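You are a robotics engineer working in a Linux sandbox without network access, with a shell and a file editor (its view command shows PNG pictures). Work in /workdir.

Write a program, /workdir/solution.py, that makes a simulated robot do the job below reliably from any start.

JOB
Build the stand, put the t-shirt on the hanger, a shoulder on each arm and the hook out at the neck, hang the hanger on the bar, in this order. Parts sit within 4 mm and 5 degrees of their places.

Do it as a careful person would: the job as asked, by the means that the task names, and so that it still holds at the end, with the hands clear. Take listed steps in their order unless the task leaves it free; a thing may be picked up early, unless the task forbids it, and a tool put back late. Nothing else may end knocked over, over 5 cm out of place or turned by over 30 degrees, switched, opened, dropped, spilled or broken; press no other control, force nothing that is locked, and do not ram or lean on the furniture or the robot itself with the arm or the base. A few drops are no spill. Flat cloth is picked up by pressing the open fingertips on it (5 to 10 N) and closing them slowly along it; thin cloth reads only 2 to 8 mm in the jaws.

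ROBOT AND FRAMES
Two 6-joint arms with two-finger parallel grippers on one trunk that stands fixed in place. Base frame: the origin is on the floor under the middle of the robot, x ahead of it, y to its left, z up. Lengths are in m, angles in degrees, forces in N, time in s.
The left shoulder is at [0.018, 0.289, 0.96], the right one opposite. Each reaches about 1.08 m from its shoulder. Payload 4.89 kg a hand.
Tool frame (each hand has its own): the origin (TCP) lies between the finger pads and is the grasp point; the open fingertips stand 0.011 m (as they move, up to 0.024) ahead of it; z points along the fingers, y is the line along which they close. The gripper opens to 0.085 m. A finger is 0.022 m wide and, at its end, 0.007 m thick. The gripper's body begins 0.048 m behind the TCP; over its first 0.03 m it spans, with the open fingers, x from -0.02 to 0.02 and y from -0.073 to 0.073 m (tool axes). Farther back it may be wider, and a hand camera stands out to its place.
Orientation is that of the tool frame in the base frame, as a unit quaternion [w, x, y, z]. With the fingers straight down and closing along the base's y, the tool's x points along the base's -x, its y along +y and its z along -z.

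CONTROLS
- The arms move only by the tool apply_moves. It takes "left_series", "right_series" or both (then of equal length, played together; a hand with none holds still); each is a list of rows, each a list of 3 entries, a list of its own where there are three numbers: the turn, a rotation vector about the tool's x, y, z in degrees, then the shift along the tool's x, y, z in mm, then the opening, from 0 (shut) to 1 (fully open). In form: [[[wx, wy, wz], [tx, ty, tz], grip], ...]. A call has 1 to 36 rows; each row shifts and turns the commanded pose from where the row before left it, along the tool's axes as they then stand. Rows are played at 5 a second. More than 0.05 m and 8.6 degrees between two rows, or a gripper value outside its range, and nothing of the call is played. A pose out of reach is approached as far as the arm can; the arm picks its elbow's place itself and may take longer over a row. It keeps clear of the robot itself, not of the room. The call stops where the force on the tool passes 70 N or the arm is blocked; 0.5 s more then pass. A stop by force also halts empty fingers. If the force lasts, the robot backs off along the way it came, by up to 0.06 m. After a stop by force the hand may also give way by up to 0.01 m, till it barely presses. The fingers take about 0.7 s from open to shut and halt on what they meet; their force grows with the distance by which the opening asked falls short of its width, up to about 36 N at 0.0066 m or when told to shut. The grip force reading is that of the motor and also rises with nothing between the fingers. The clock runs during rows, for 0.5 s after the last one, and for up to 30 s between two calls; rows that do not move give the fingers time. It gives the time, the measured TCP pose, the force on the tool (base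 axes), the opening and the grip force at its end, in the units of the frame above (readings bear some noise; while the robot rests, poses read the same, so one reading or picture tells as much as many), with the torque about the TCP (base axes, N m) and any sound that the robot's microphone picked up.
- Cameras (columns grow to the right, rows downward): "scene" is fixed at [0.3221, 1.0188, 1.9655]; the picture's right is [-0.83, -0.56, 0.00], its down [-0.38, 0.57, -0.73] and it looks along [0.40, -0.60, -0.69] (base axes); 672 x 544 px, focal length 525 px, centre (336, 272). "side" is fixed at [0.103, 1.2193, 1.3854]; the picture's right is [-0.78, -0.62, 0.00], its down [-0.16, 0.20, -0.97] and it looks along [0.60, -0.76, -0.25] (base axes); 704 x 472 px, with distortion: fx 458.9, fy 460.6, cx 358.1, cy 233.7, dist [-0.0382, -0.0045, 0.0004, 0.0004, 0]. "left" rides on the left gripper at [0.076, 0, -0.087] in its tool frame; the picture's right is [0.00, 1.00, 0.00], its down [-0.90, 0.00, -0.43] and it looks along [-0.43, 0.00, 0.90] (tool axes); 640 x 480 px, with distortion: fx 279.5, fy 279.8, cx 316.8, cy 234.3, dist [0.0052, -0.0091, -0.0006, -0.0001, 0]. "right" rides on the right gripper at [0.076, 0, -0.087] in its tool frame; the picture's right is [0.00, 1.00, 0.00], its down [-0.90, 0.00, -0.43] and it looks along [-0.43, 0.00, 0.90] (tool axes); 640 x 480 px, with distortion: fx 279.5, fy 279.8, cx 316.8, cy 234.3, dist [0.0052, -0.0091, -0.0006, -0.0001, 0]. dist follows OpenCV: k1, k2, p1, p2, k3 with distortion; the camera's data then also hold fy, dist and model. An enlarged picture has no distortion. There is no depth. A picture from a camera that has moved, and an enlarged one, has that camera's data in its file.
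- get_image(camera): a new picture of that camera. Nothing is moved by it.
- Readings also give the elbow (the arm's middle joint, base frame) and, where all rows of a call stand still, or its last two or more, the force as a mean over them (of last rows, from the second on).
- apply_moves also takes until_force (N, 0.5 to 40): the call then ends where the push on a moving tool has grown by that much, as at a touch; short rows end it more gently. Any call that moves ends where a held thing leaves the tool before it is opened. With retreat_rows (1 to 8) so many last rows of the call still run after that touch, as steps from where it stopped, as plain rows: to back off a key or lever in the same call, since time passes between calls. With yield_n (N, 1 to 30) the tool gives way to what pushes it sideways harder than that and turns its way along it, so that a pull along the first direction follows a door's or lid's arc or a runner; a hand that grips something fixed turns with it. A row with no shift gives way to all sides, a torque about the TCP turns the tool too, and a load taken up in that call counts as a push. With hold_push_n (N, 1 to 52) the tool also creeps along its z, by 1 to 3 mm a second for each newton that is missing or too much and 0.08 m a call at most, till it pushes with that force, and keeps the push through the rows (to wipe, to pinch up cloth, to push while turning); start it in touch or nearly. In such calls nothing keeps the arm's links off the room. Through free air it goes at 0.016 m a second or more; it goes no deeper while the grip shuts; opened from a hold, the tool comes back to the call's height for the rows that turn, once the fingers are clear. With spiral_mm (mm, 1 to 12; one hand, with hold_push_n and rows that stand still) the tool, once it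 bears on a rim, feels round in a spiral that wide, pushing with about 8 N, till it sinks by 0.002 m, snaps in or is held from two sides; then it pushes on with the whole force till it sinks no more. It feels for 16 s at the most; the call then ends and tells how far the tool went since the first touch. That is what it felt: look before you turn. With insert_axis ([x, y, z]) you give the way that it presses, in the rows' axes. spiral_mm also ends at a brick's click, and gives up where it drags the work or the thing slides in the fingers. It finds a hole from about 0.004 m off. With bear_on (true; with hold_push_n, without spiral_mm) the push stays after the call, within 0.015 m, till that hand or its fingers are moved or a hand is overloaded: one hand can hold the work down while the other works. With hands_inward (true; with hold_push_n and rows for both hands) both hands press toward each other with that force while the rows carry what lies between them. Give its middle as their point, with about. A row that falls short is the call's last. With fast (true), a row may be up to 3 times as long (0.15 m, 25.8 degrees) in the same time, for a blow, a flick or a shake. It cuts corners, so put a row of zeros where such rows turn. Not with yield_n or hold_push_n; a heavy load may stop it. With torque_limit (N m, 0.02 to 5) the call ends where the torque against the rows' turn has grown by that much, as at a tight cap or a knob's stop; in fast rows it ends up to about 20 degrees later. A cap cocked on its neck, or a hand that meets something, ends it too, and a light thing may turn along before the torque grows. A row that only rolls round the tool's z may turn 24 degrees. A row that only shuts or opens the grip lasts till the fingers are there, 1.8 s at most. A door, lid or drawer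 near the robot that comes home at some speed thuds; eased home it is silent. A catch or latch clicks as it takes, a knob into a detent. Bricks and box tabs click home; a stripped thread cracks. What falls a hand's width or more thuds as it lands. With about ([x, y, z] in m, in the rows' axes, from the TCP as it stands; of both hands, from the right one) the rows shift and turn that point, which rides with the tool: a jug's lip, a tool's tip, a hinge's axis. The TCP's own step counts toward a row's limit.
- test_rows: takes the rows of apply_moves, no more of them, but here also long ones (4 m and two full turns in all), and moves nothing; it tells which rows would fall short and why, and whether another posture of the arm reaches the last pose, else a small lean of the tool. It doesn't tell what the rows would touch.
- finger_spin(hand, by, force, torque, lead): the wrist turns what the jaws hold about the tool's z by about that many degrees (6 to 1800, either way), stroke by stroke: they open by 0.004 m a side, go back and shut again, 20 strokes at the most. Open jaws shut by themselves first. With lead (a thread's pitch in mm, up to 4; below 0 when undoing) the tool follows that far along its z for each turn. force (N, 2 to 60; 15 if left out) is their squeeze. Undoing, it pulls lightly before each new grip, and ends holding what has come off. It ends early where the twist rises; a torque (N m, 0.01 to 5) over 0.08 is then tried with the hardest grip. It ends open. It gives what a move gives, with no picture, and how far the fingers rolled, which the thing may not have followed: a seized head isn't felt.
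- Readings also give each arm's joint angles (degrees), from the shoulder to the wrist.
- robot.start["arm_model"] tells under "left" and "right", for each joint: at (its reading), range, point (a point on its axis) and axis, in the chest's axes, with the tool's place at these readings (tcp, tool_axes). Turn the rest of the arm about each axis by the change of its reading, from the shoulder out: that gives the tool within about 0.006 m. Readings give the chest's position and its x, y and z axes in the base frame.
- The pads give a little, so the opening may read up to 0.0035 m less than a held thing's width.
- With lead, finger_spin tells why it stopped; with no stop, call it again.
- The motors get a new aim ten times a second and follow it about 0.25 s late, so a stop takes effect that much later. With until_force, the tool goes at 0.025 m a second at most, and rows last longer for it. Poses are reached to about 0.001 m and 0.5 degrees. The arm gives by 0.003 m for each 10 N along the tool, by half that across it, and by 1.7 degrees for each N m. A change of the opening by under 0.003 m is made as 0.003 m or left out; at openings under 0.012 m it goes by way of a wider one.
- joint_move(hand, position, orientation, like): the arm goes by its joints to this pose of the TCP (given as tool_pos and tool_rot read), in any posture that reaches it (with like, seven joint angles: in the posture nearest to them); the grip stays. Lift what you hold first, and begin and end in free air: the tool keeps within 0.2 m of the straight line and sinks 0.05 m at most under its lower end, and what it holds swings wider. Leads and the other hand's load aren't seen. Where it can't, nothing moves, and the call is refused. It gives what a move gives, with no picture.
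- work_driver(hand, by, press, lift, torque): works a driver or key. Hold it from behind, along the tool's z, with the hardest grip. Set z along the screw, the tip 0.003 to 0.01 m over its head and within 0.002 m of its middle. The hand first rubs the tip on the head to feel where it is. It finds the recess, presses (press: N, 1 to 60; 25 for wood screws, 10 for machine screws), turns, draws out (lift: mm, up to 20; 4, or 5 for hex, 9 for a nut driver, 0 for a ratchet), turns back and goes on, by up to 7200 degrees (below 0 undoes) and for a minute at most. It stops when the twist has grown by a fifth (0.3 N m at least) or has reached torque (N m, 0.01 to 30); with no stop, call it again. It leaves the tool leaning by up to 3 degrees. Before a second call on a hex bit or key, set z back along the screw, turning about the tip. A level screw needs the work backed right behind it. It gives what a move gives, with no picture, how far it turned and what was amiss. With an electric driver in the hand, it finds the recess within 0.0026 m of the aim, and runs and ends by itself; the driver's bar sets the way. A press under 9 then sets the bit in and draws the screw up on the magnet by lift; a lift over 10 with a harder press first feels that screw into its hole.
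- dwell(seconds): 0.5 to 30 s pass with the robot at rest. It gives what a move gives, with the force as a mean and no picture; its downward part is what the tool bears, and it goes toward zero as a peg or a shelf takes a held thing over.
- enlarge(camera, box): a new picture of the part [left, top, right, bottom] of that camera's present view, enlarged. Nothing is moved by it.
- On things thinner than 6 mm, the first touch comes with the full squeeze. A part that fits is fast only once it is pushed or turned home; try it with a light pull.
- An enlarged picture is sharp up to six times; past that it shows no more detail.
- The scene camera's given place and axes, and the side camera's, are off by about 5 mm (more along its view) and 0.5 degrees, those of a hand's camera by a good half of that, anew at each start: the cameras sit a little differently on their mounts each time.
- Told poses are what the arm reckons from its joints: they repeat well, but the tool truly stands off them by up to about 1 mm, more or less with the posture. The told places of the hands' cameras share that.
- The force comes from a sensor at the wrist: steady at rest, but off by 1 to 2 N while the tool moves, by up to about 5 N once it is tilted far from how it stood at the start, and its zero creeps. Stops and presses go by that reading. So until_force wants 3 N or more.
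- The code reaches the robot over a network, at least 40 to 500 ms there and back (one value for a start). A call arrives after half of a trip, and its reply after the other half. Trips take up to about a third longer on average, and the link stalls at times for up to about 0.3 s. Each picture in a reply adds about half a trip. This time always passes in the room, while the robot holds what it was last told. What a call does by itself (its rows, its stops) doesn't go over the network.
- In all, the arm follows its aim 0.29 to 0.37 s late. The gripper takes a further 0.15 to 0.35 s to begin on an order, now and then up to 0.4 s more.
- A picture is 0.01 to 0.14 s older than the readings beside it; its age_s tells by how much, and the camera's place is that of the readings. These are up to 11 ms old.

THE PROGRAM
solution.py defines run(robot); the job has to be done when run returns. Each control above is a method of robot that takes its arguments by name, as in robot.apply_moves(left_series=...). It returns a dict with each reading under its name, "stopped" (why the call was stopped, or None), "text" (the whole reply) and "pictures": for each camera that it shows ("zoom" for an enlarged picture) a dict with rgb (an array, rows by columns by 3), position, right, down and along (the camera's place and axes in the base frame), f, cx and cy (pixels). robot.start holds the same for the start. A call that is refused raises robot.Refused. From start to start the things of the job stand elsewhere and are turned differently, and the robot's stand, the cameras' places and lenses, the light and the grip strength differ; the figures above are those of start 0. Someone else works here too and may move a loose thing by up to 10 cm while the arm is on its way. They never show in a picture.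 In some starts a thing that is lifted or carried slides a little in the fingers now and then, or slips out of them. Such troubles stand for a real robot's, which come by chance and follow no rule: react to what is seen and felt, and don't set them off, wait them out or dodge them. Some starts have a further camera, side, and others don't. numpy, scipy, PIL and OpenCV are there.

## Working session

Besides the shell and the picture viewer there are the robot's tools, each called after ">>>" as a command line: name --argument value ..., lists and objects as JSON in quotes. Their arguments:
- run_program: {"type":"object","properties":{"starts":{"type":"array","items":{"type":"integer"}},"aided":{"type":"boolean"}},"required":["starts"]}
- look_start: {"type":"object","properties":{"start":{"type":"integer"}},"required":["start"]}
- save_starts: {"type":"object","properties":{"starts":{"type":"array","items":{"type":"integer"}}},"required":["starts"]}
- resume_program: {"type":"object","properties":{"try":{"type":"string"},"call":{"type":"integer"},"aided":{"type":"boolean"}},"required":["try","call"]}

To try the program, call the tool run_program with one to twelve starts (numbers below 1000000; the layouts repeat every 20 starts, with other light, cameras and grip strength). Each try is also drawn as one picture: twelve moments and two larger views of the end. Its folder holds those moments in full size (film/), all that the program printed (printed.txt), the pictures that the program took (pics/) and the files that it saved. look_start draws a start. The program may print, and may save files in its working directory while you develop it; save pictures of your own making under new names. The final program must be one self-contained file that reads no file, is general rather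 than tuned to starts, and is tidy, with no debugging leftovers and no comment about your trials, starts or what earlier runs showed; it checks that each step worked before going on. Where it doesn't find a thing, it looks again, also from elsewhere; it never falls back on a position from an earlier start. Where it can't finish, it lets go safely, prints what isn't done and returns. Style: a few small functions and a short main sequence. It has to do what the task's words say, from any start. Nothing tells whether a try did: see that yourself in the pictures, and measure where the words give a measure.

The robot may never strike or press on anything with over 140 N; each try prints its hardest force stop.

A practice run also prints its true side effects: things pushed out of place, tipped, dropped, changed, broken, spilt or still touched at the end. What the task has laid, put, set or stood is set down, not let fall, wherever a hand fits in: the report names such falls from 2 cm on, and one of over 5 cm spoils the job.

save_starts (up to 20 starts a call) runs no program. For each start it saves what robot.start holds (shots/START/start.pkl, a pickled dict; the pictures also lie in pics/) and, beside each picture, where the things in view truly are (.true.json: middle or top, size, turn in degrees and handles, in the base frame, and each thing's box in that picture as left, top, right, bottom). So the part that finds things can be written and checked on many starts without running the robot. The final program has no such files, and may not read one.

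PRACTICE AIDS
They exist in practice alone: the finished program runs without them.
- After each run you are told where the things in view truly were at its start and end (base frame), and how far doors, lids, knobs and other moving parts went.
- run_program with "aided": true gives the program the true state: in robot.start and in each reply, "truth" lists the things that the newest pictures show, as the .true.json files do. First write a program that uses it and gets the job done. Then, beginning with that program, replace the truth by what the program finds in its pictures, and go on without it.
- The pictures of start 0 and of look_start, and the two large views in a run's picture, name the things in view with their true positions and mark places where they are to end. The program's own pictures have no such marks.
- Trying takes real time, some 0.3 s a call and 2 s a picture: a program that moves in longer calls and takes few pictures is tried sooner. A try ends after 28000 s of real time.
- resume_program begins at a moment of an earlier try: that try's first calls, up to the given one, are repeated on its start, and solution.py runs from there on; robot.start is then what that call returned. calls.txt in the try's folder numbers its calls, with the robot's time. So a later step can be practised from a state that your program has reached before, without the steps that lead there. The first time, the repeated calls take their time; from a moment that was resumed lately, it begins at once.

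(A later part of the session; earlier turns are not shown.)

View /tmp/m1.png

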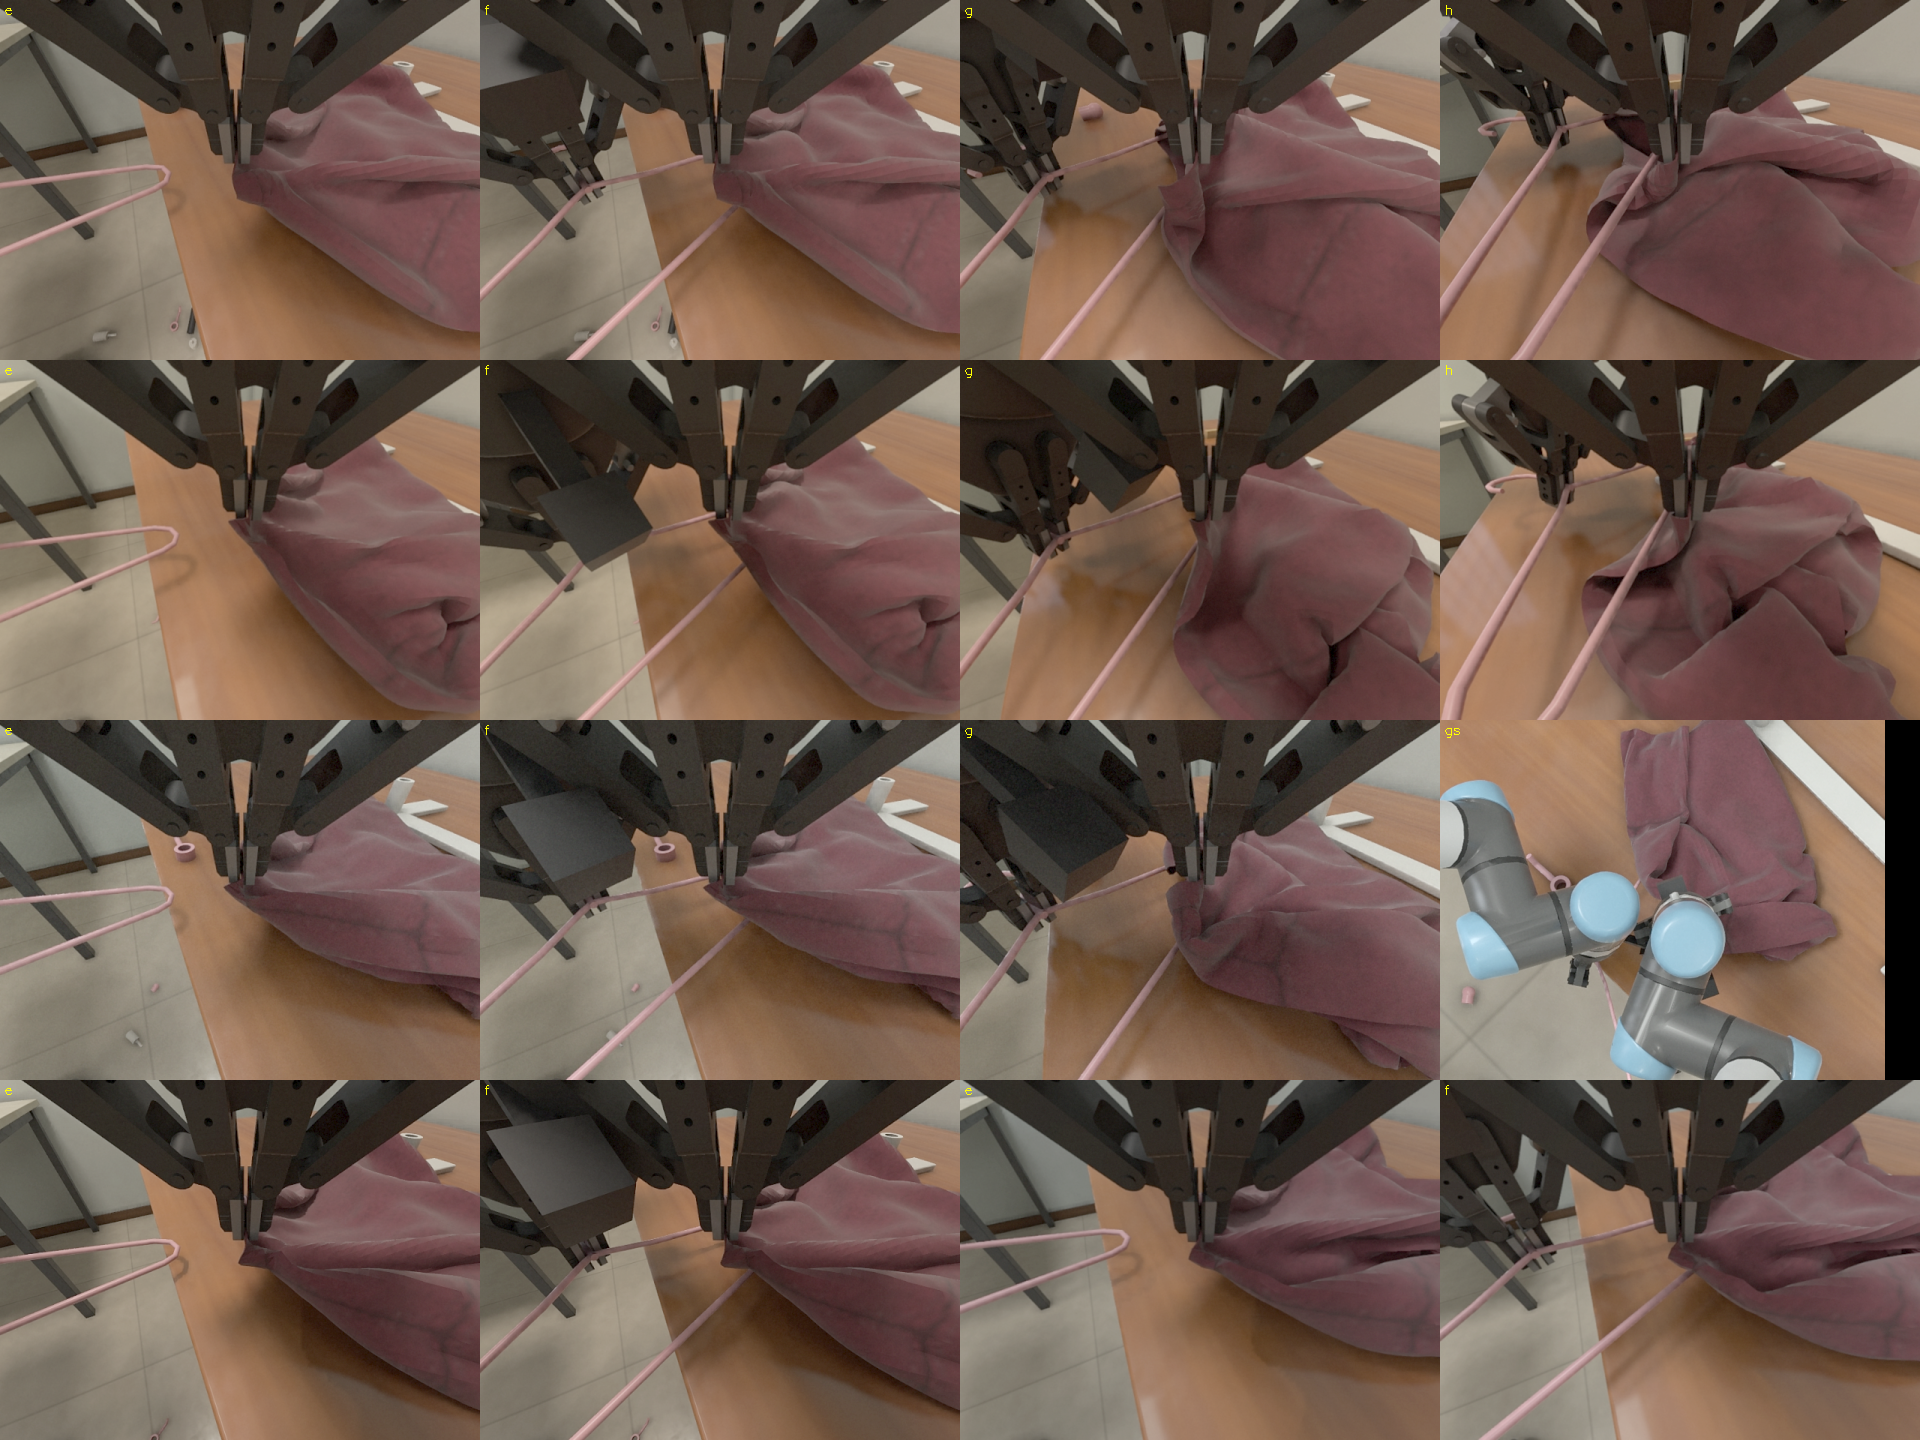

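```bash
cd /workdir && ls && cat build.sh && cat src/a_core.py
```

```text
__pycache__
build.sh
dev
exp
pics
runs
shots
solution.py
src
start0
#!/bin/bash
# usage: build.sh exp.py  -> solution.py = src/*.py + exp
cd /workdir; cat src/[a-y]_*.py > solution.py; echo >> solution.py; echo >> solution.py; cat "$@" >> solution.py; python3 -m py_compile solution.py
import numpy as np
import cv2
from scipy import ndimage, optimize
from scipy.spatial.transform import Rotation

HANDS = ('left', 'right')
OTHER = {'left': 'right', 'right': 'left'}
SIDE = {'left': 1, 'right': -1}
X, Y, Z = np.eye(3)
SPAN = 0.085


class Failed(Exception):
    """A step did not work."""


def unit(v):
    return np.asarray(v, float) / np.linalg.norm(v)


def turn(axis, degrees):
    return Rotation.from_rotvec(unit(axis) * np.radians(degrees)).as_matrix()


def frame(p, R=np.eye(3)):
    T = np.eye(4)
    T[:3, :3], T[:3, 3] = R, p
    return T


def aim(p, along, camera_side):
    """Tool pose at p with the fingers along `along` and the camera toward `camera_side`."""
    z = unit(along)
    y = unit(np.cross(z, camera_side))
    return frame(p, np.column_stack([np.cross(y, z), y, z]))


def tool(p, yaw=0.0, lean=0.0, roll=0.0):
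    """Tool pose: fingers down, leaned by `lean` toward the heading `yaw`, rolled about themselves."""
    return frame(p, turn(Z, yaw) @ turn(Y, 180 - lean) @ turn(Z, roll))


def shifted(T, d):
    return frame(T[:3, 3] + d, T[:3, :3])


def heading(degrees):
    return np.array([np.cos(np.radians(degrees)), np.sin(np.radians(degrees)), 0.0])


def yaw_of(v):
    return float(np.degrees(np.arctan2(v[1], v[0])))


def wrap(degrees, period=360):
    return (degrees + period / 2) % period - period / 2


def angle_between(A, B):
    return float(np.degrees(Rotation.from_matrix(A[:3, :3].T @ B[:3, :3]).magnitude()))


def blend(A, B, s):
    w = Rotation.from_matrix(A[:3, :3].T @ B[:3, :3]).as_rotvec()
    return frame(A[:3, 3] + s * (B[:3, 3] - A[:3, 3]), A[:3, :3] @ Rotation.from_rotvec(w * s).as_matrix())


def steps_between(A, B, step, swing):
    return max(1, int(np.ceil(max(np.linalg.norm(B[:3, 3] - A[:3, 3]) / step, angle_between(A, B) / swing))))


def rows_of(start, poses, grip):
    rows = []
    for k, T in enumerate(poses):
        D = np.linalg.inv(start) @ T
        rows.append([np.degrees(Rotation.from_matrix(D[:3, :3]).as_rotvec()).tolist(), (D[:3, 3] * 1000).tolist(),
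                     float(grip[k] if np.ndim(grip) else grip)])
        start = T
    return rows


class Rig:
    def __init__(self, robot):
        self.robot = robot
        self.now = dict(robot.start)
        self.grip = {h: (1.0 if self.now[h + '_finger_gap'] > 0.08 else 0.0 if self.now[h + '_grip_force'] > 5 else self.now[h + '_finger_gap'] / SPAN) for h in HANDS}

    def call(self, name, **args):
        reply = getattr(self.robot, name)(**args)
        self.now.update(reply)
        return reply

    def pose(self, hand):
        w, x, y, z = self.now[hand + '_tool_rot']
        return frame(self.now[hand + '_tool_pos'], Rotation.from_quat([x, y, z, w]).as_matrix())

    def gap(self, hand):
        return self.now[hand + '_finger_gap']

    def force(self, hand):
        return np.array(self.now[hand + '_force'])

    def joints(self, hand):
        return np.delete(np.array(self.now[hand + '_joint angles']), 2)

    def play(self, paths, grips=None, **options):
        """Plays equally long lists of poses; returns why it was stopped, or None."""
        self.grip.update(grips or {})
        rows = {h: rows_of(self.pose(h), path, self.grip[h]) for h, path in paths.items()}
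        for h in paths:
            self.grip[h] = rows[h][-1][2]
        count = len(next(iter(rows.values())))
        for k in range(0, count, 36):
            reply = self.call('apply_moves', **{h + '_series': r[k:k + 36] for h, r in rows.items()}, **options)
            if reply['stopped']:
                return reply['stopped']
        return None

    def move(self, step=0.04, swing=8.0, rest=0, grips=None, options=None, **goals):
        """Straight moves through one pose or a list of poses for each hand named."""
        goals = {h: (g if isinstance(g, list) else [g]) for h, g in goals.items()}
        at = {h: self.pose(h) for h in goals}
        paths = {h: [] for h in goals}
        for k in range(len(next(iter(goals.values())))):
            n = max(steps_between(at[h], goals[h][k], step, swing) for h in goals)
            for h in goals:
                paths[h] += [blend(at[h], goals[h][k], (i + 1) / n) for i in range(n)]
                at[h] = goals[h][k]
        for h in goals:
            paths[h] += [at[h]] * rest
        return self.play(paths, grips, **(options or {}))

    def go(self, hand, goal, **args):
        return self.move(**{hand: goal}, **args)

    def jaws(self, hand, opening, rows=3):
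        self.play({hand: [self.pose(hand)] * rows}, {hand: opening})
        return self.gap(hand)

    def picture(self, camera, box=None):
        if box is None:
            return self.call('get_image', camera=camera)['pictures'][camera]
        return self.call('enlarge', camera=camera, box=[int(v) for v in box])['pictures']['zoom']
```

```bash
cd /workdir && cat src/b_kin.py src/c_cam.py exp/common.py exp/sh12.py
```

```text
# ---------------------------------------------------------------- the arms

SHOULDER = np.array([0.06, 0.42, 0.96])
UPPER, FORE, OFFSET, WRIST, HAND_LENGTH = 0.425, 0.392, 0.134, 0.1, 0.242
TOOL_AT_ZERO = np.array([[-1.0, 0, 0], [0, 0, -1], [0, -1, 0]])
LIMITS = np.array([[-170, 170], [-95, 112], [2, 164], [-66, 273], [-170, 170], [-175, 175]], float)
MIRROR = np.diag([1.0, -1, 1, 1])


def rot(k, degrees):
    c, s = np.cos(np.radians(degrees)), np.sin(np.radians(degrees))
    i, j = (k + 1) % 3, (k + 2) % 3
    R = np.eye(3)
    R[i, i], R[i, j], R[j, i], R[j, j] = c, -s, s, c
    return R


def links(hand, q):
    """Tool pose and the corner points of the arm for six joint angles."""
    R1 = rot(2, -q[0])
    R2 = R1 @ rot(1, q[1])
    R3 = R2 @ rot(1, q[2])
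    R4 = R3 @ rot(1, -q[3])
    R = R4 @ rot(0, q[4]) @ rot(1, q[5]) @ TOOL_AT_ZERO
    out = R1[:, 1]
    elbow = SHOULDER + UPPER * R2[:, 2]
    fore = elbow + FORE * R3[:, 2]
    knee = fore - OFFSET * out
    wrist = knee + WRIST * R4[:, 0]
    T = frame(wrist + HAND_LENGTH * R[:, 2], R)
    points = np.array([SHOULDER - 0.138 * out, elbow - 0.138 * out, elbow - 0.007 * out, fore - 0.007 * out, knee, wrist])
    return (T, points) if hand == 'left' else (MIRROR @ T @ MIRROR, points * [1, -1, 1])


def joints_for(hand, T, flip=1):
    """Joint angles that reach T with the elbow up, or None; `flip` picks the wrist's side."""
    T = T if hand == 'left' else MIRROR @ T @ MIRROR
    w = T[:3, 3] - HAND_LENGTH * T[:3, 2] - SHOULDER
    radius = np.hypot(w[0], w[1])
    if radius < OFFSET + 0.01:
        return None
    swing = np.degrees(np.arctan2(w[1], w[0]) + np.arcsin(OFFSET / radius))
    R1 = rot(2, -swing)
    w, R = R1 @ w, R1 @ T[:3, :3] @ TOOL_AT_ZERO.T
    q5 = flip * np.degrees(np.arccos(np.clip(R[1, 1], -1, 1)))
    pitch = np.arctan2(flip * R[0, 1], flip * R[2, 1])
    q6 = np.degrees(np.arctan2(flip * R[1, 0], -flip * R[1, 2]))
    x, z = w[0] - WRIST * np.cos(pitch), w[2] + WRIST * np.sin(pitch)
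    c = (x * x + z * z - UPPER ** 2 - FORE ** 2) / (2 * UPPER * FORE)
    if abs(c) > 1:
        return None
    q3 = np.arccos(c)
    q2 = np.arctan2(x, z) - np.arctan2(FORE * np.sin(q3), UPPER + FORE * np.cos(q3))
    q4 = wrap(np.degrees(q2 + q3 - pitch) - 103.5) + 103.5
    return np.array([-swing, np.degrees(q2), np.degrees(q3), q4, q5, q6])


def slack(q):
    """How far, in degrees, a posture is from the joints' ends, the stretched elbow and the lined-up wrist."""
    if q is None:
        return -100.0
    return float(min(np.min(q - LIMITS[:, 0]), np.min(LIMITS[:, 1] - q), q[2] - 12, abs(q[4]) - 15, 165 - abs(q[4])))


# ---------------------------------------------------------------- cameras

LENS = np.array([0.076, 0.0, -0.087])


def axes_of(pic):
    return np.array([pic['right'], pic['down'], pic['along']], float)


def lens_of(pic):
    K = np.array([[pic['f'], 0, pic['cx']], [0, pic.get('fy', pic['f']), pic['cy']], [0, 0, 1.0]])
    return K, np.array(pic.get('dist', np.zeros(5)), float)


def project(pic, points):
    """Pixel coordinates (pixel centres at whole numbers) of points in the base frame."""
    c = (np.asarray(points, float) - pic['position']) @ axes_of(pic).T
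    K, (k1, k2, p1, p2, k3) = lens_of(pic)
    depth = np.maximum(c[..., 2], 1e-4)
    x, y = c[..., 0] / depth, c[..., 1] / depth
    r2 = np.minimum(x * x + y * y, 3.0)
    gain = 1 + r2 * (k1 + r2 * (k2 + r2 * k3))
    u = x * gain + 2 * p1 * x * y + p2 * (r2 + 2 * x * x)
    v = y * gain + p1 * (r2 + 2 * y * y) + 2 * p2 * x * y
    return np.stack([K[0, 0] * u + K[0, 2], K[1, 1] * v + K[1, 2]], -1) - 0.5


def rays(pic, pixels):
    pixels = np.asarray(pixels, float)
    flat = cv2.undistortPoints(pixels.reshape(-1, 1, 2) + 0.5, *lens_of(pic)).reshape(-1, 2)
    d = np.column_stack([flat, np.ones(len(flat))]) @ axes_of(pic)
    return (d / np.linalg.norm(d, axis=1, keepdims=True)).reshape(pixels.shape[:-1] + (3,))


def on_level(pic, pixels, z):
    d = rays(pic, pixels)
    return pic['position'] + d * ((z - pic['position'][2]) / d[..., 2:])


def zoom_on(rig, camera, point, size):
    """Enlarged picture of a field `size` metres wide round a point."""
    pic = dict(rig.robot.start['pictures'][camera])
    if camera in HANDS:
        T = rig.pose(camera)
        R = T[:3, :3]
        pic.update(position=T[:3, 3] + R @ LENS, right=R @ Y, down=R @ [-0.903, 0, -0.43], along=R @ [-0.43, 0, 0.903])
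    full = np.array(pic['rgb'].shape[1::-1])
    half = full / 2 * np.clip(size * pic['f'] / np.linalg.norm(point - pic['position']) / full[0], 1 / 6, 1)
    middle = np.clip(project(pic, point), half, full - half)
    return rig.picture(camera, np.round(np.r_[middle - half, middle + half]))
import time
def shirt(rig):
    return [t for t in rig.now['truth'] if t['name']=='t-shirt'][0]
def stamp(rig,msg=''):
    print(f"[{time.strftime('%H:%M:%S')} t={rig.now['clock']}] {msg} gaps {rig.gap('left')} {rig.gap('right')} F {rig.force('left')} {rig.force('right')}", flush=True)
def tell(rig):
    s=shirt(rig); print('   own',s['own_corners'],'neck',s['neck'],'open',s['lies_open'],'c',s['centre'], flush=True)
def save(name,pic):
    im=pic['rgb']
    if pic['down'][2]>0.2: im=im[::-1,::-1]
    cv2.imwrite(name+'.png',np.ascontiguousarray(im[...,::-1]))
def pinch(rig,hand,p,yaw,lean=0,opening=0.5):
    T=tool([p[0],p[1],0.85],yaw,lean)
    rig.go(hand,[T,shifted(T,-0.095*Z)],grips={hand:opening})
    s=rig.go(hand,shifted(T,-0.125*Z),step=0.005,options=dict(until_force=4))
    stamp(rig,f'touch {s} {rig.pose(hand)[:3,3]}')
    s=rig.play({hand:[rig.pose(hand)]*4},{hand:[opening*.6,opening*.3,0,0]},hold_push_n=6)
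    stamp(rig,f'pinch {s} {rig.pose(hand)[:3,3]}')
def layout(rig):
    b=[t for t in rig.robot.start['truth'] if t['name']=='rail base'][0]['centre']
    L=[(.857,.092),(.846,-.191),(.882,-.073),(.856,.036),(.903,.053),(.908,-.017),(.947,-.068),(.906,-.087),(.899,-.039),(.915,-.058),(.913,-.038),(.901,-.022),(.888,.003),(.927,-.067),(.897,.083),(.926,-.033),(.915,.01),(.91,-.022),(.916,-.052),(.939,-.061)]
    return int(np.argmin(np.linalg.norm(np.array(L)-b[:2],axis=1)))
FAST=dict(step=0.048,swing=8.5)
def mv(rig,**a):
    goals={h:a[h] for h in HANDS if h in a}
    for h,g in goals.items():
        at=rig.pose(h)
        for T in (g if isinstance(g,list) else [g]):
            for s in np.linspace(0.1,1,10):
                q=joints_for(h,blend(at,T,s))
                if slack(q)<0: raise Failed(f'{h} no reach {q} {T[:3,3]}')
            at=T
    a={**FAST,**a}
    s=rig.move(**a)
    if s: raise Failed(s)
    for h,g in goals.items():
        T=g[-1] if isinstance(g,list) else g
        e=np.linalg.norm(rig.pose(h)[:3,3]-T[:3,3])
        if e>0.01: raise Failed(f'{h} short by {e} '+rig.now['text'][:300])
def eye(cam_at,target,roll=0,up=12):
    """tool pose whose camera sits at cam_at and has target `up` degrees off tool z toward the fingers"""
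    d=unit(np.array(target)-cam_at)
    T=tool([0,0,0],yaw_of(d),90+np.degrees(np.arcsin(d[2]))-up)
    T[:3,3]=np.array(cam_at)-T[:3,:3]@LENS
    return T
def take_sleeve(rig):
    sh=[t for t in rig.robot.start['truth'] if t['name']=='t-shirt'][0]
    p=np.array(sh['corners'][0])
    T=tool([p[0],p[1],0.85],-45)
    mv(rig,left=[T,shifted(T,-0.106*Z)],grips={'left':0.6})
    rig.jaws('left',0,1)
    stamp(rig,'closed')
    return p
def truth(rig,name): return [t for t in rig.now['truth'] if t['name']==name]
def hanger_frame(t):
    u=heading(t['yaw']); v=heading(t['yaw']+90)
    return frame([t['centre'][0],t['centre'][1],0.7425],np.column_stack([u,v,Z]))
GR=aim([0.017,0.060,0],[-0.567,-0.824,0],[-0.824,0.567,0])
def fetch_hanger(rig,GR=GR,vh=-115):
    H=hanger_frame([t for t in rig.robot.start['truth'] if t['name']=='hanger'][0])
    for lean in (10,15,20,25,30,35):
        z=np.array([0,np.sin(np.radians(lean)),-np.cos(np.radians(lean))])
        GL=aim(np.array([0,-0.0975,0])-0.008*z,z,X)
        if min(slack(joints_for('left',shifted(H@GL,dz*Z))) for dz in (0,0.08))>8: break
    T=H@GL
    mv(rig,left=[shifted(T,[-0.1,0,0.15]),shifted(T,0.05*Z)],grips={'left':0.35})
    mv(rig,left=T,step=0.02)
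    rig.jaws('left',0,1); stamp(rig,f'hanger gripped lean {lean}')
    mv(rig,left=[shifted(T,0.05*Z),shifted(T,[-0.15,-0.05,0.25])])
    H2=frame([0.62,0.08,1.12],np.column_stack([heading(vh-90),heading(vh),Z]))
    TR=H2@GR
    back=shifted(TR,-0.08*TR[:3,2])
    mv(rig,left=H2@GL,right=back,grips={'right':0.5})
    mv(rig,right=TR,step=0.02)
    save('handover',rig.picture('right'))
    rig.jaws('right',0,1); stamp(rig,'right gripped')
    rig.jaws('left',0.4,1)
    mv(rig,left=shifted(rig.pose('left'),-0.1*rig.pose('left')[:3,2]))
    rig.picture('right'); print(truth(rig,'hanger'),H2[:3,3])
def hanger_at(point,uv,f,tilt):
    a=np.radians(tilt); F=heading(f)
    u=Z*np.cos(a)-F*np.sin(a); v=-F*np.cos(a)-Z*np.sin(a)
    return frame(np.array(point)-uv[0]*u-uv[1]*v,np.column_stack([u,v,np.cross(u,v)]))
TIP=(-0.184,-0.080); APEX=(0,0.013)
def stem_grasp(H):
    for lean in range(0,70,2):
        z=np.array([0,np.sin(np.radians(lean)),-np.cos(np.radians(lean))])
        G=aim(np.array([0,0.025,0])-0.006*z,z,-Y)
        if min(slack(joints_for('left',shifted(H@G,dz*Z))) for dz in (0,0.05))>3: return G
def hang_pose(point,uv,phi,e=Y):
    """hanger frame: -u tip toward e at phi=0, down at 90; point uv at `point`"""
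    a=np.radians(phi); u=-e*np.cos(a)+Z*np.sin(a); v=Z*np.cos(a)+e*np.sin(a)
    return frame(np.array(point)-uv[0]*u-uv[1]*v,np.column_stack([u,v,np.cross(u,v)]))
def dark_hole(pic):
    im=cv2.GaussianBlur(pic['rgb'].astype(np.float32),(0,0),1.2); r,g,b=im[...,0],im[...,1],im[...,2]
    cloth=(r>1.3*g+1)&(b>0.8*g)&(r<170)
    level=np.median(r[cloth])
    lab,n=ndimage.label(ndimage.binary_opening(cloth&(r<0.35*level),iterations=2))
    if not n: return None
    k=1+np.argmax(ndimage.sum(lab>0,lab,range(1,n+1))); return lab==k
def meet(lines):
    A=sum(np.eye(3)-np.outer(d,d) for p,d in lines); b=sum((np.eye(3)-np.outer(d,d))@p for p,d in lines)
    return np.linalg.solve(A,b)
def look_down(cam_at,target,yaw):
    """tool pose with the camera at cam_at, its axis through target; picture's up toward heading yaw"""
    d=unit(np.array(target)-cam_at); r=unit(np.cross(d,-heading(yaw))); dn=np.cross(d,r)
    R=np.column_stack([-0.903*dn-0.43*d,r,-0.43*dn+0.903*d]); u,_,vt=np.linalg.svd(R); R=u@vt
    return frame(np.array(cam_at)-R@LENS,R)
EDGE=[.464,.468,.568,.528,.52,.524,.568,.552,.528,.572,.508,.528,.536,.56,.524,.524,.512,.524,.512,.57]
def clear_table(rig,edge,y0):
    for t in rig.robot.start['truth']:
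        c=np.array(t['centre'])
        if t['name'] in ('tube joiner','side hook','post head','end knob') and abs(c[1]-y0)<0.36 and c[1]<shirt(rig)['centre'][1]-0.14:
            h='left' if c[1]>0 else 'right'
            yaw=wrap(t['yaw'],180) if t['name']=='side hook' else 0
            T=tool([c[0],c[1],0.85],yaw)
            rig.go(h,T,grips={h:0.55},**FAST); rig.go(h,shifted(T,-0.104*Z),step=0.03); rig.jaws(h,0,1)
            rig.go(h,[T,tool([edge-0.07,c[1],0.85],0)],**FAST); rig.jaws(h,0.6,1)
            rig.go(h,tool([0.55,0.3*SIDE[h],1.0]),**FAST)
def flat_hanger(point,uv,a):
    u,v=heading(a),heading(a+90)
    return frame(np.array(point)-uv[0]*u-uv[1]*v,np.column_stack([u,v,Z]))
def at(H,u,v,n=0): return H[:3,3]+H[:3,:3]@[u,v,n]
def spin(T,degrees,parts=1):
    return [frame(T[:3,3],turn(Z,degrees*(k+1)/parts)@T[:3,:3]) for k in range(parts)]
NOSE=np.array([-0.166,-0.080]); TIP1=(0.184,-0.080)
def ring_way(rho):
    way=[[(-0.06,-0.126,45),(-0.11,-0.122,28)],[(-0.155,-0.080-rho+0.002,5)]]
    for d in (-25,-50,-75,-100):
        m=heading(d+90)[:2]; p=NOSE-rho*m-0.005*heading(d)[:2]
        way.append([(p[0],p[1],max(d,-90))])
    way.append([(-0.19,-0.035,-90),(-0.15,-0.012,-90)]); way.append([(-0.085,0.02,-75)])
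    return way
def run(robot):
    rig=Rig(robot)
    n=layout(rig)
    #          kind az slide depth  a      b     rho
    kind,az,slide,deep,pa,pb,rho={
      0:('A',-90,0.035,0.010,0,-45,0.042), 11:('A',-90,0.035,0.010,-30,-20,0.047), 14:('A',-80,0.05,0.008,-15,-45,0.042), 15:('A',-90,0.02,0.012,-30,-45,0.047),
      16:('A',-80,0.04,0.006,-15,-10,0.040), 1:('A',-70,0.045,0.008,-30,-45,0.047), 3:('A',-100,0.035,0.008,0,-20,0.042),
      13:('T',-90,0.035,0.010,0.06,0.745,0.042), 18:('T',-80,0.02,0.010,0.075,0.75,0.047), 10:('T',-90,0.045,0.008,0.075,0.755,0.042),
      5:('T',-80,0.03,0.010,0.05,0.743,0.047), 12:('T',-70,0.035,0.008,0.09,0.76,0.042)}[n]
    log=open('log.txt','w')
    def note(m):
        s=shirt(rig); log.write(f"t={rig.now['clock']} {m} gaps {rig.gap('left')} {rig.gap('right')} F {rig.force('left')} {rig.force('right')} T {rig.now['left_torque']} neck {s['neck']} {[(t['yaw'],t['tilt']) for t in truth(rig,'hanger')]}\n"); log.flush()
    base=truth(rig,'rail base')[0]['centre']; edge=EDGE[n]; y0=base[1]+0.01
    H0=hanger_frame(truth(rig,'hanger')[0]); p=np.array(shirt(rig)['corners'][0])
    if kind=='T': clear_table(rig,edge,y0)
    C=np.array([0.63,0.24,1.40]); F=heading(45); L=heading(135); roll=-150-(az+90)+180
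    N=np.array([0.62,0.18,1.10]); T=tool([p[0],p[1],0.85],135)
    mv(rig,left=[tool([0.6,0.4,1.05],67),T],right=[tool([0.55,-0.1,1.15],30,45),tool(N-0.15*F,45,90)],grips={'left':0.6,'right':1})
    mv(rig,left=shifted(T,-0.106*Z)); rig.jaws('left',0,1)
    mv(rig,left=[shifted(T,0.15*Z),tool(C+[0,0.12,0],45,8),tool(C,-20,15,roll)],rest=6)
    rig.picture('right')
    d=wrap(az-yaw_of(np.array(shirt(rig)['neck'])-C-[0.002,0.008,0])); roll-=d
    mv(rig,left=tool(C,-20,15,roll),swing=4,rest=5)
    save('a',rig.picture('right')); note(f'a roll {roll}')
    N=np.array(shirt(rig)['neck']); along=unit(-0.45*L-0.89*Z); out=np.cross(along,F); out*=np.sign(out@-L)
    G=N+deep*F
    mv(rig,right=[tool(G-0.09*F,45,90,-25),tool(G-0.05*F,45,90,-25)],grips={'right':0.27}); save('b',rig.picture('right'))
    G2=G+slide*along+0.012*out-0.1*slide*F
    mv(rig,right=[tool(G,45,90,-25),tool(G+0.012*out,45,90,-25),tool(G2,45,90,-25)],step=0.015); save('c',rig.picture('right'))
    rig.jaws('right',0,1); save('d',rig.picture('right')); note('grasp')
    if rig.gap('right')<0.0007: return
    span=np.linalg.norm(C-G2)-0.012
    GH=stem_grasp(H0); TH=H0@GH
    def fetch():
        mv(rig,left=[shifted(TH,[-0.12,0,0.2]),shifted(TH,0.05*Z)],grips={'left':0.35})
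        mv(rig,left=TH,step=0.025); rig.jaws('left',0,1)
    def snap(name,M,size=0.6):
        save(name,rig.picture('right')); save(name+'l',rig.picture('left')); save(name+'s',zoom_on(rig,'scene',M,size))
        if 'side' in robot.start['pictures'] and kind=='A': save(name+'t',zoom_on(rig,'side',M,size))
        note(name)
    def both(TL,TR,**a):
        s=rig.move(left=TL,right=TR,**a)
        log.write(f"   {s} off L {rig.pose('left')[:3,3]-TL[-1][:3,3]} R {rig.pose('right')[:3,3]-TR[-1][:3,3]}\n")
        return s
    if kind=='A':
        P=np.array([0.47,-0.04,1.26]); TR=tool(P,45,pa,90)
        mv(rig,left=[tool([0.68,0.26,1.33],-20,15,roll),tool(P+0.26*F+0.03*L-0.1*Z,-20,15,0)],right=[tool([0.54,0.05,1.17],45,50,30),tool(P,45,15,90)])
        rig.jaws('left',0.6,1)
        mv(rig,left=tool([0.72,0.35,1.2],-10,10),right=TR)
        fetch()
        FLIP=np.diag([-1.0,1,-1,1])
        def hanger(point,uv,al):
            u=F*np.cos(np.radians(al))+Z*np.sin(np.radians(al)); v=-F*np.sin(np.radians(al))+Z*np.cos(np.radians(al))
            return frame(np.array(point)-uv[0]*u-uv[1]*v,np.column_stack([u,v,np.cross(u,v)]))@FLIP@GH
        zt=TR[:3,2]; m=np.cross(zt,L); m*=np.sign(m@F)
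        al=-155+pa*0.5; dd=-90+pa-al
        def nose(y,z): return hanger(P+y*m+z*zt,(0.166,-0.080),al)
        mv(rig,left=[shifted(TH,0.05*Z),tool([0.78,0.4,1.05],-20,45,-60),nose(0.12,0.04)])
        M=P+0.08*F-0.1*Z
        mv(rig,left=nose(0.036,0.016),step=0.03); snap('e',M)
        mv(rig,left=[nose(0.031,0.032),nose(0.02,0.045),nose(0,0.051)],step=0.01); snap('f',M)
        vb=-0.0975-0.006-0.024*np.sin(np.radians(dd))-0.009*np.cos(np.radians(dd))
        mv(rig,left=[hanger(P,(0.12,vb),al),hanger(P,(0.07,vb),al)],step=0.02); snap('g',M)
        mv(rig,left=hanger(P,(-0.01,vb),al),step=0.02); snap('h',M)
        way=ring_way(rho); als=[-100,-75,pb-10,pb-5,pb,pb*0.6,pb*0.3,0]; was=al
        for k,(st,a1) in enumerate(zip(way,als)):
            TL,TRs=[],[]
            for i,(u,v,d) in enumerate(st):
                a=was+(a1-was)*(i+1)/len(st); TL.append(hanger(P,(u,v),a)); TRs.append(tool(P,45,90+a+d,90))
            was=a1
            s=both(TL,TRs,step=0.015,swing=7,rest=1); snap(f'i{k}',M)
            if s or rig.gap('right')<0.0007: return
            if k==2 and np.linalg.norm(rig.force('right'))<8: return
        rig.jaws('right',0.4,1)
        mv(rig,right=[shifted(rig.pose('right'),0.06*Z),tool([0.45,-0.28,1.3],45,40),tool([0.78,-0.25,1.15],95,60)],left=[shifted(rig.pose('left'),[0.01,0.02,0.0]),tool([0.58,0.15,1.35],-35,90),tool([0.58,0.2,1.35],-20,90)],rest=3)
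        snap('z',np.array([0.58,0.2,1.15]),0.9)
        return
    de=-25; S,A=heading(de),heading(de+90); h,zh=pa,pb
    sk=0.10; wide=np.sqrt(span**2-sk**2)-0.01
    Q=np.array([edge+0.06,0.02,0.72]); top=min(base[0]-0.11-Q[0],0.2)
    def lay(s,z,f):
        R=Q+s*S+(z+0.024)*Z
        return tool(Q+(s+sk*f)*S+wide*A+(0.024+max(z-sk*(1-f),0.03))*Z,-50,30,30-60*f),tool(R,de+90,20)
    W=[lay(top-0.03,0.52,0),lay(top+0.01,0.36,0),lay(top,top+0.06,0),lay(top/2,top/2+h+0.02,0.4),lay(0,h,1)]
    mv(rig,left=[tool([0.68,0.3,1.33],-30,20,roll),W[0][0]],right=[tool([0.64,0.05,1.17],60,55,-10),W[0][1]],rest=3)
    save('es',zoom_on(rig,'scene',Q+[0.1,0.1,0.3],0.9))
    mv(rig,left=[q[0] for q in W[1:]],right=[q[1] for q in W[1:]],step=0.03)
    rig.jaws('left',0.6,1)
    mv(rig,left=[shifted(W[-1][0],[-0.01,0.04,0.06]),tool([0.7,0.42,1.0],0)])
    fetch()
    def flat(s,l,a,z=zh): return flat_hanger(Q+s*S+l*A+(z-0.72)*Z,TIP1,de+a)
    M=Q+0.04*S+0.06*A+0.03*Z
    start=flat(-0.06,0.03,30)@GH
    mv(rig,left=[shifted(TH,0.05*Z),tool([0.7,0.4,0.95],50),shifted(start,[-0.02,0.08,0.08]),start]); snap('e',M)
    mv(rig,left=[flat(0.03,0.045,30)@GH,flat(0.085,0.09,45)@GH],step=0.02); snap('f',M)
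    H3,H4=flat(0.105,0.17,62),flat(0.12,0.26,75); up=0.72+h+0.024-zh
    mv(rig,left=H3@GH,right=tool(at(H3,0.03,-0.115,up*0.85),de+90,25),step=0.02); snap('g',M)
    mv(rig,left=H4@GH,right=tool(at(H4,-0.06,-0.125,0.04),de+90,30),step=0.02); snap('h',M)
    H=flat(0.14,0.26,75,0.81)
    for k,st in enumerate(ring_way(rho)):
        TRs=[tool(at(H,u,v,-0.004+0.02*(d==45)+0.025*(k>5)),min(75,de+75+d),55 if k<7 else 35) for u,v,d in st]
        s=both([H@GH]*len(st),TRs,step=0.015,swing=7,rest=1); snap(f'i{k}',M)
        if s or rig.gap('right')<0.0007: return
        if k==2 and np.linalg.norm(rig.force('right'))<8: return
    rig.jaws('right',0.4,1); T=rig.pose('left')
    mv(rig,right=[shifted(rig.pose('right'),[-0.02,-0.03,0.08]),tool([edge+0.02,y0-0.25,1.0],50,25)]); snap('y',M)
    mv(rig,left=[shifted(T,0.15*Z),tool([0.6,0.22,1.15],90,30),tool([0.6,0.22,1.3],30,70),tool([0.6,0.2,1.35],-20,90)],right=[tool([0.5,-0.25,1.0],50,45)]*2+[tool([0.6,-0.25,1.15],70,60),tool([0.78,-0.25,1.15],95,60)],rest=3)
    snap('z',np.array([0.58,0.2,1.15]),0.9)
```

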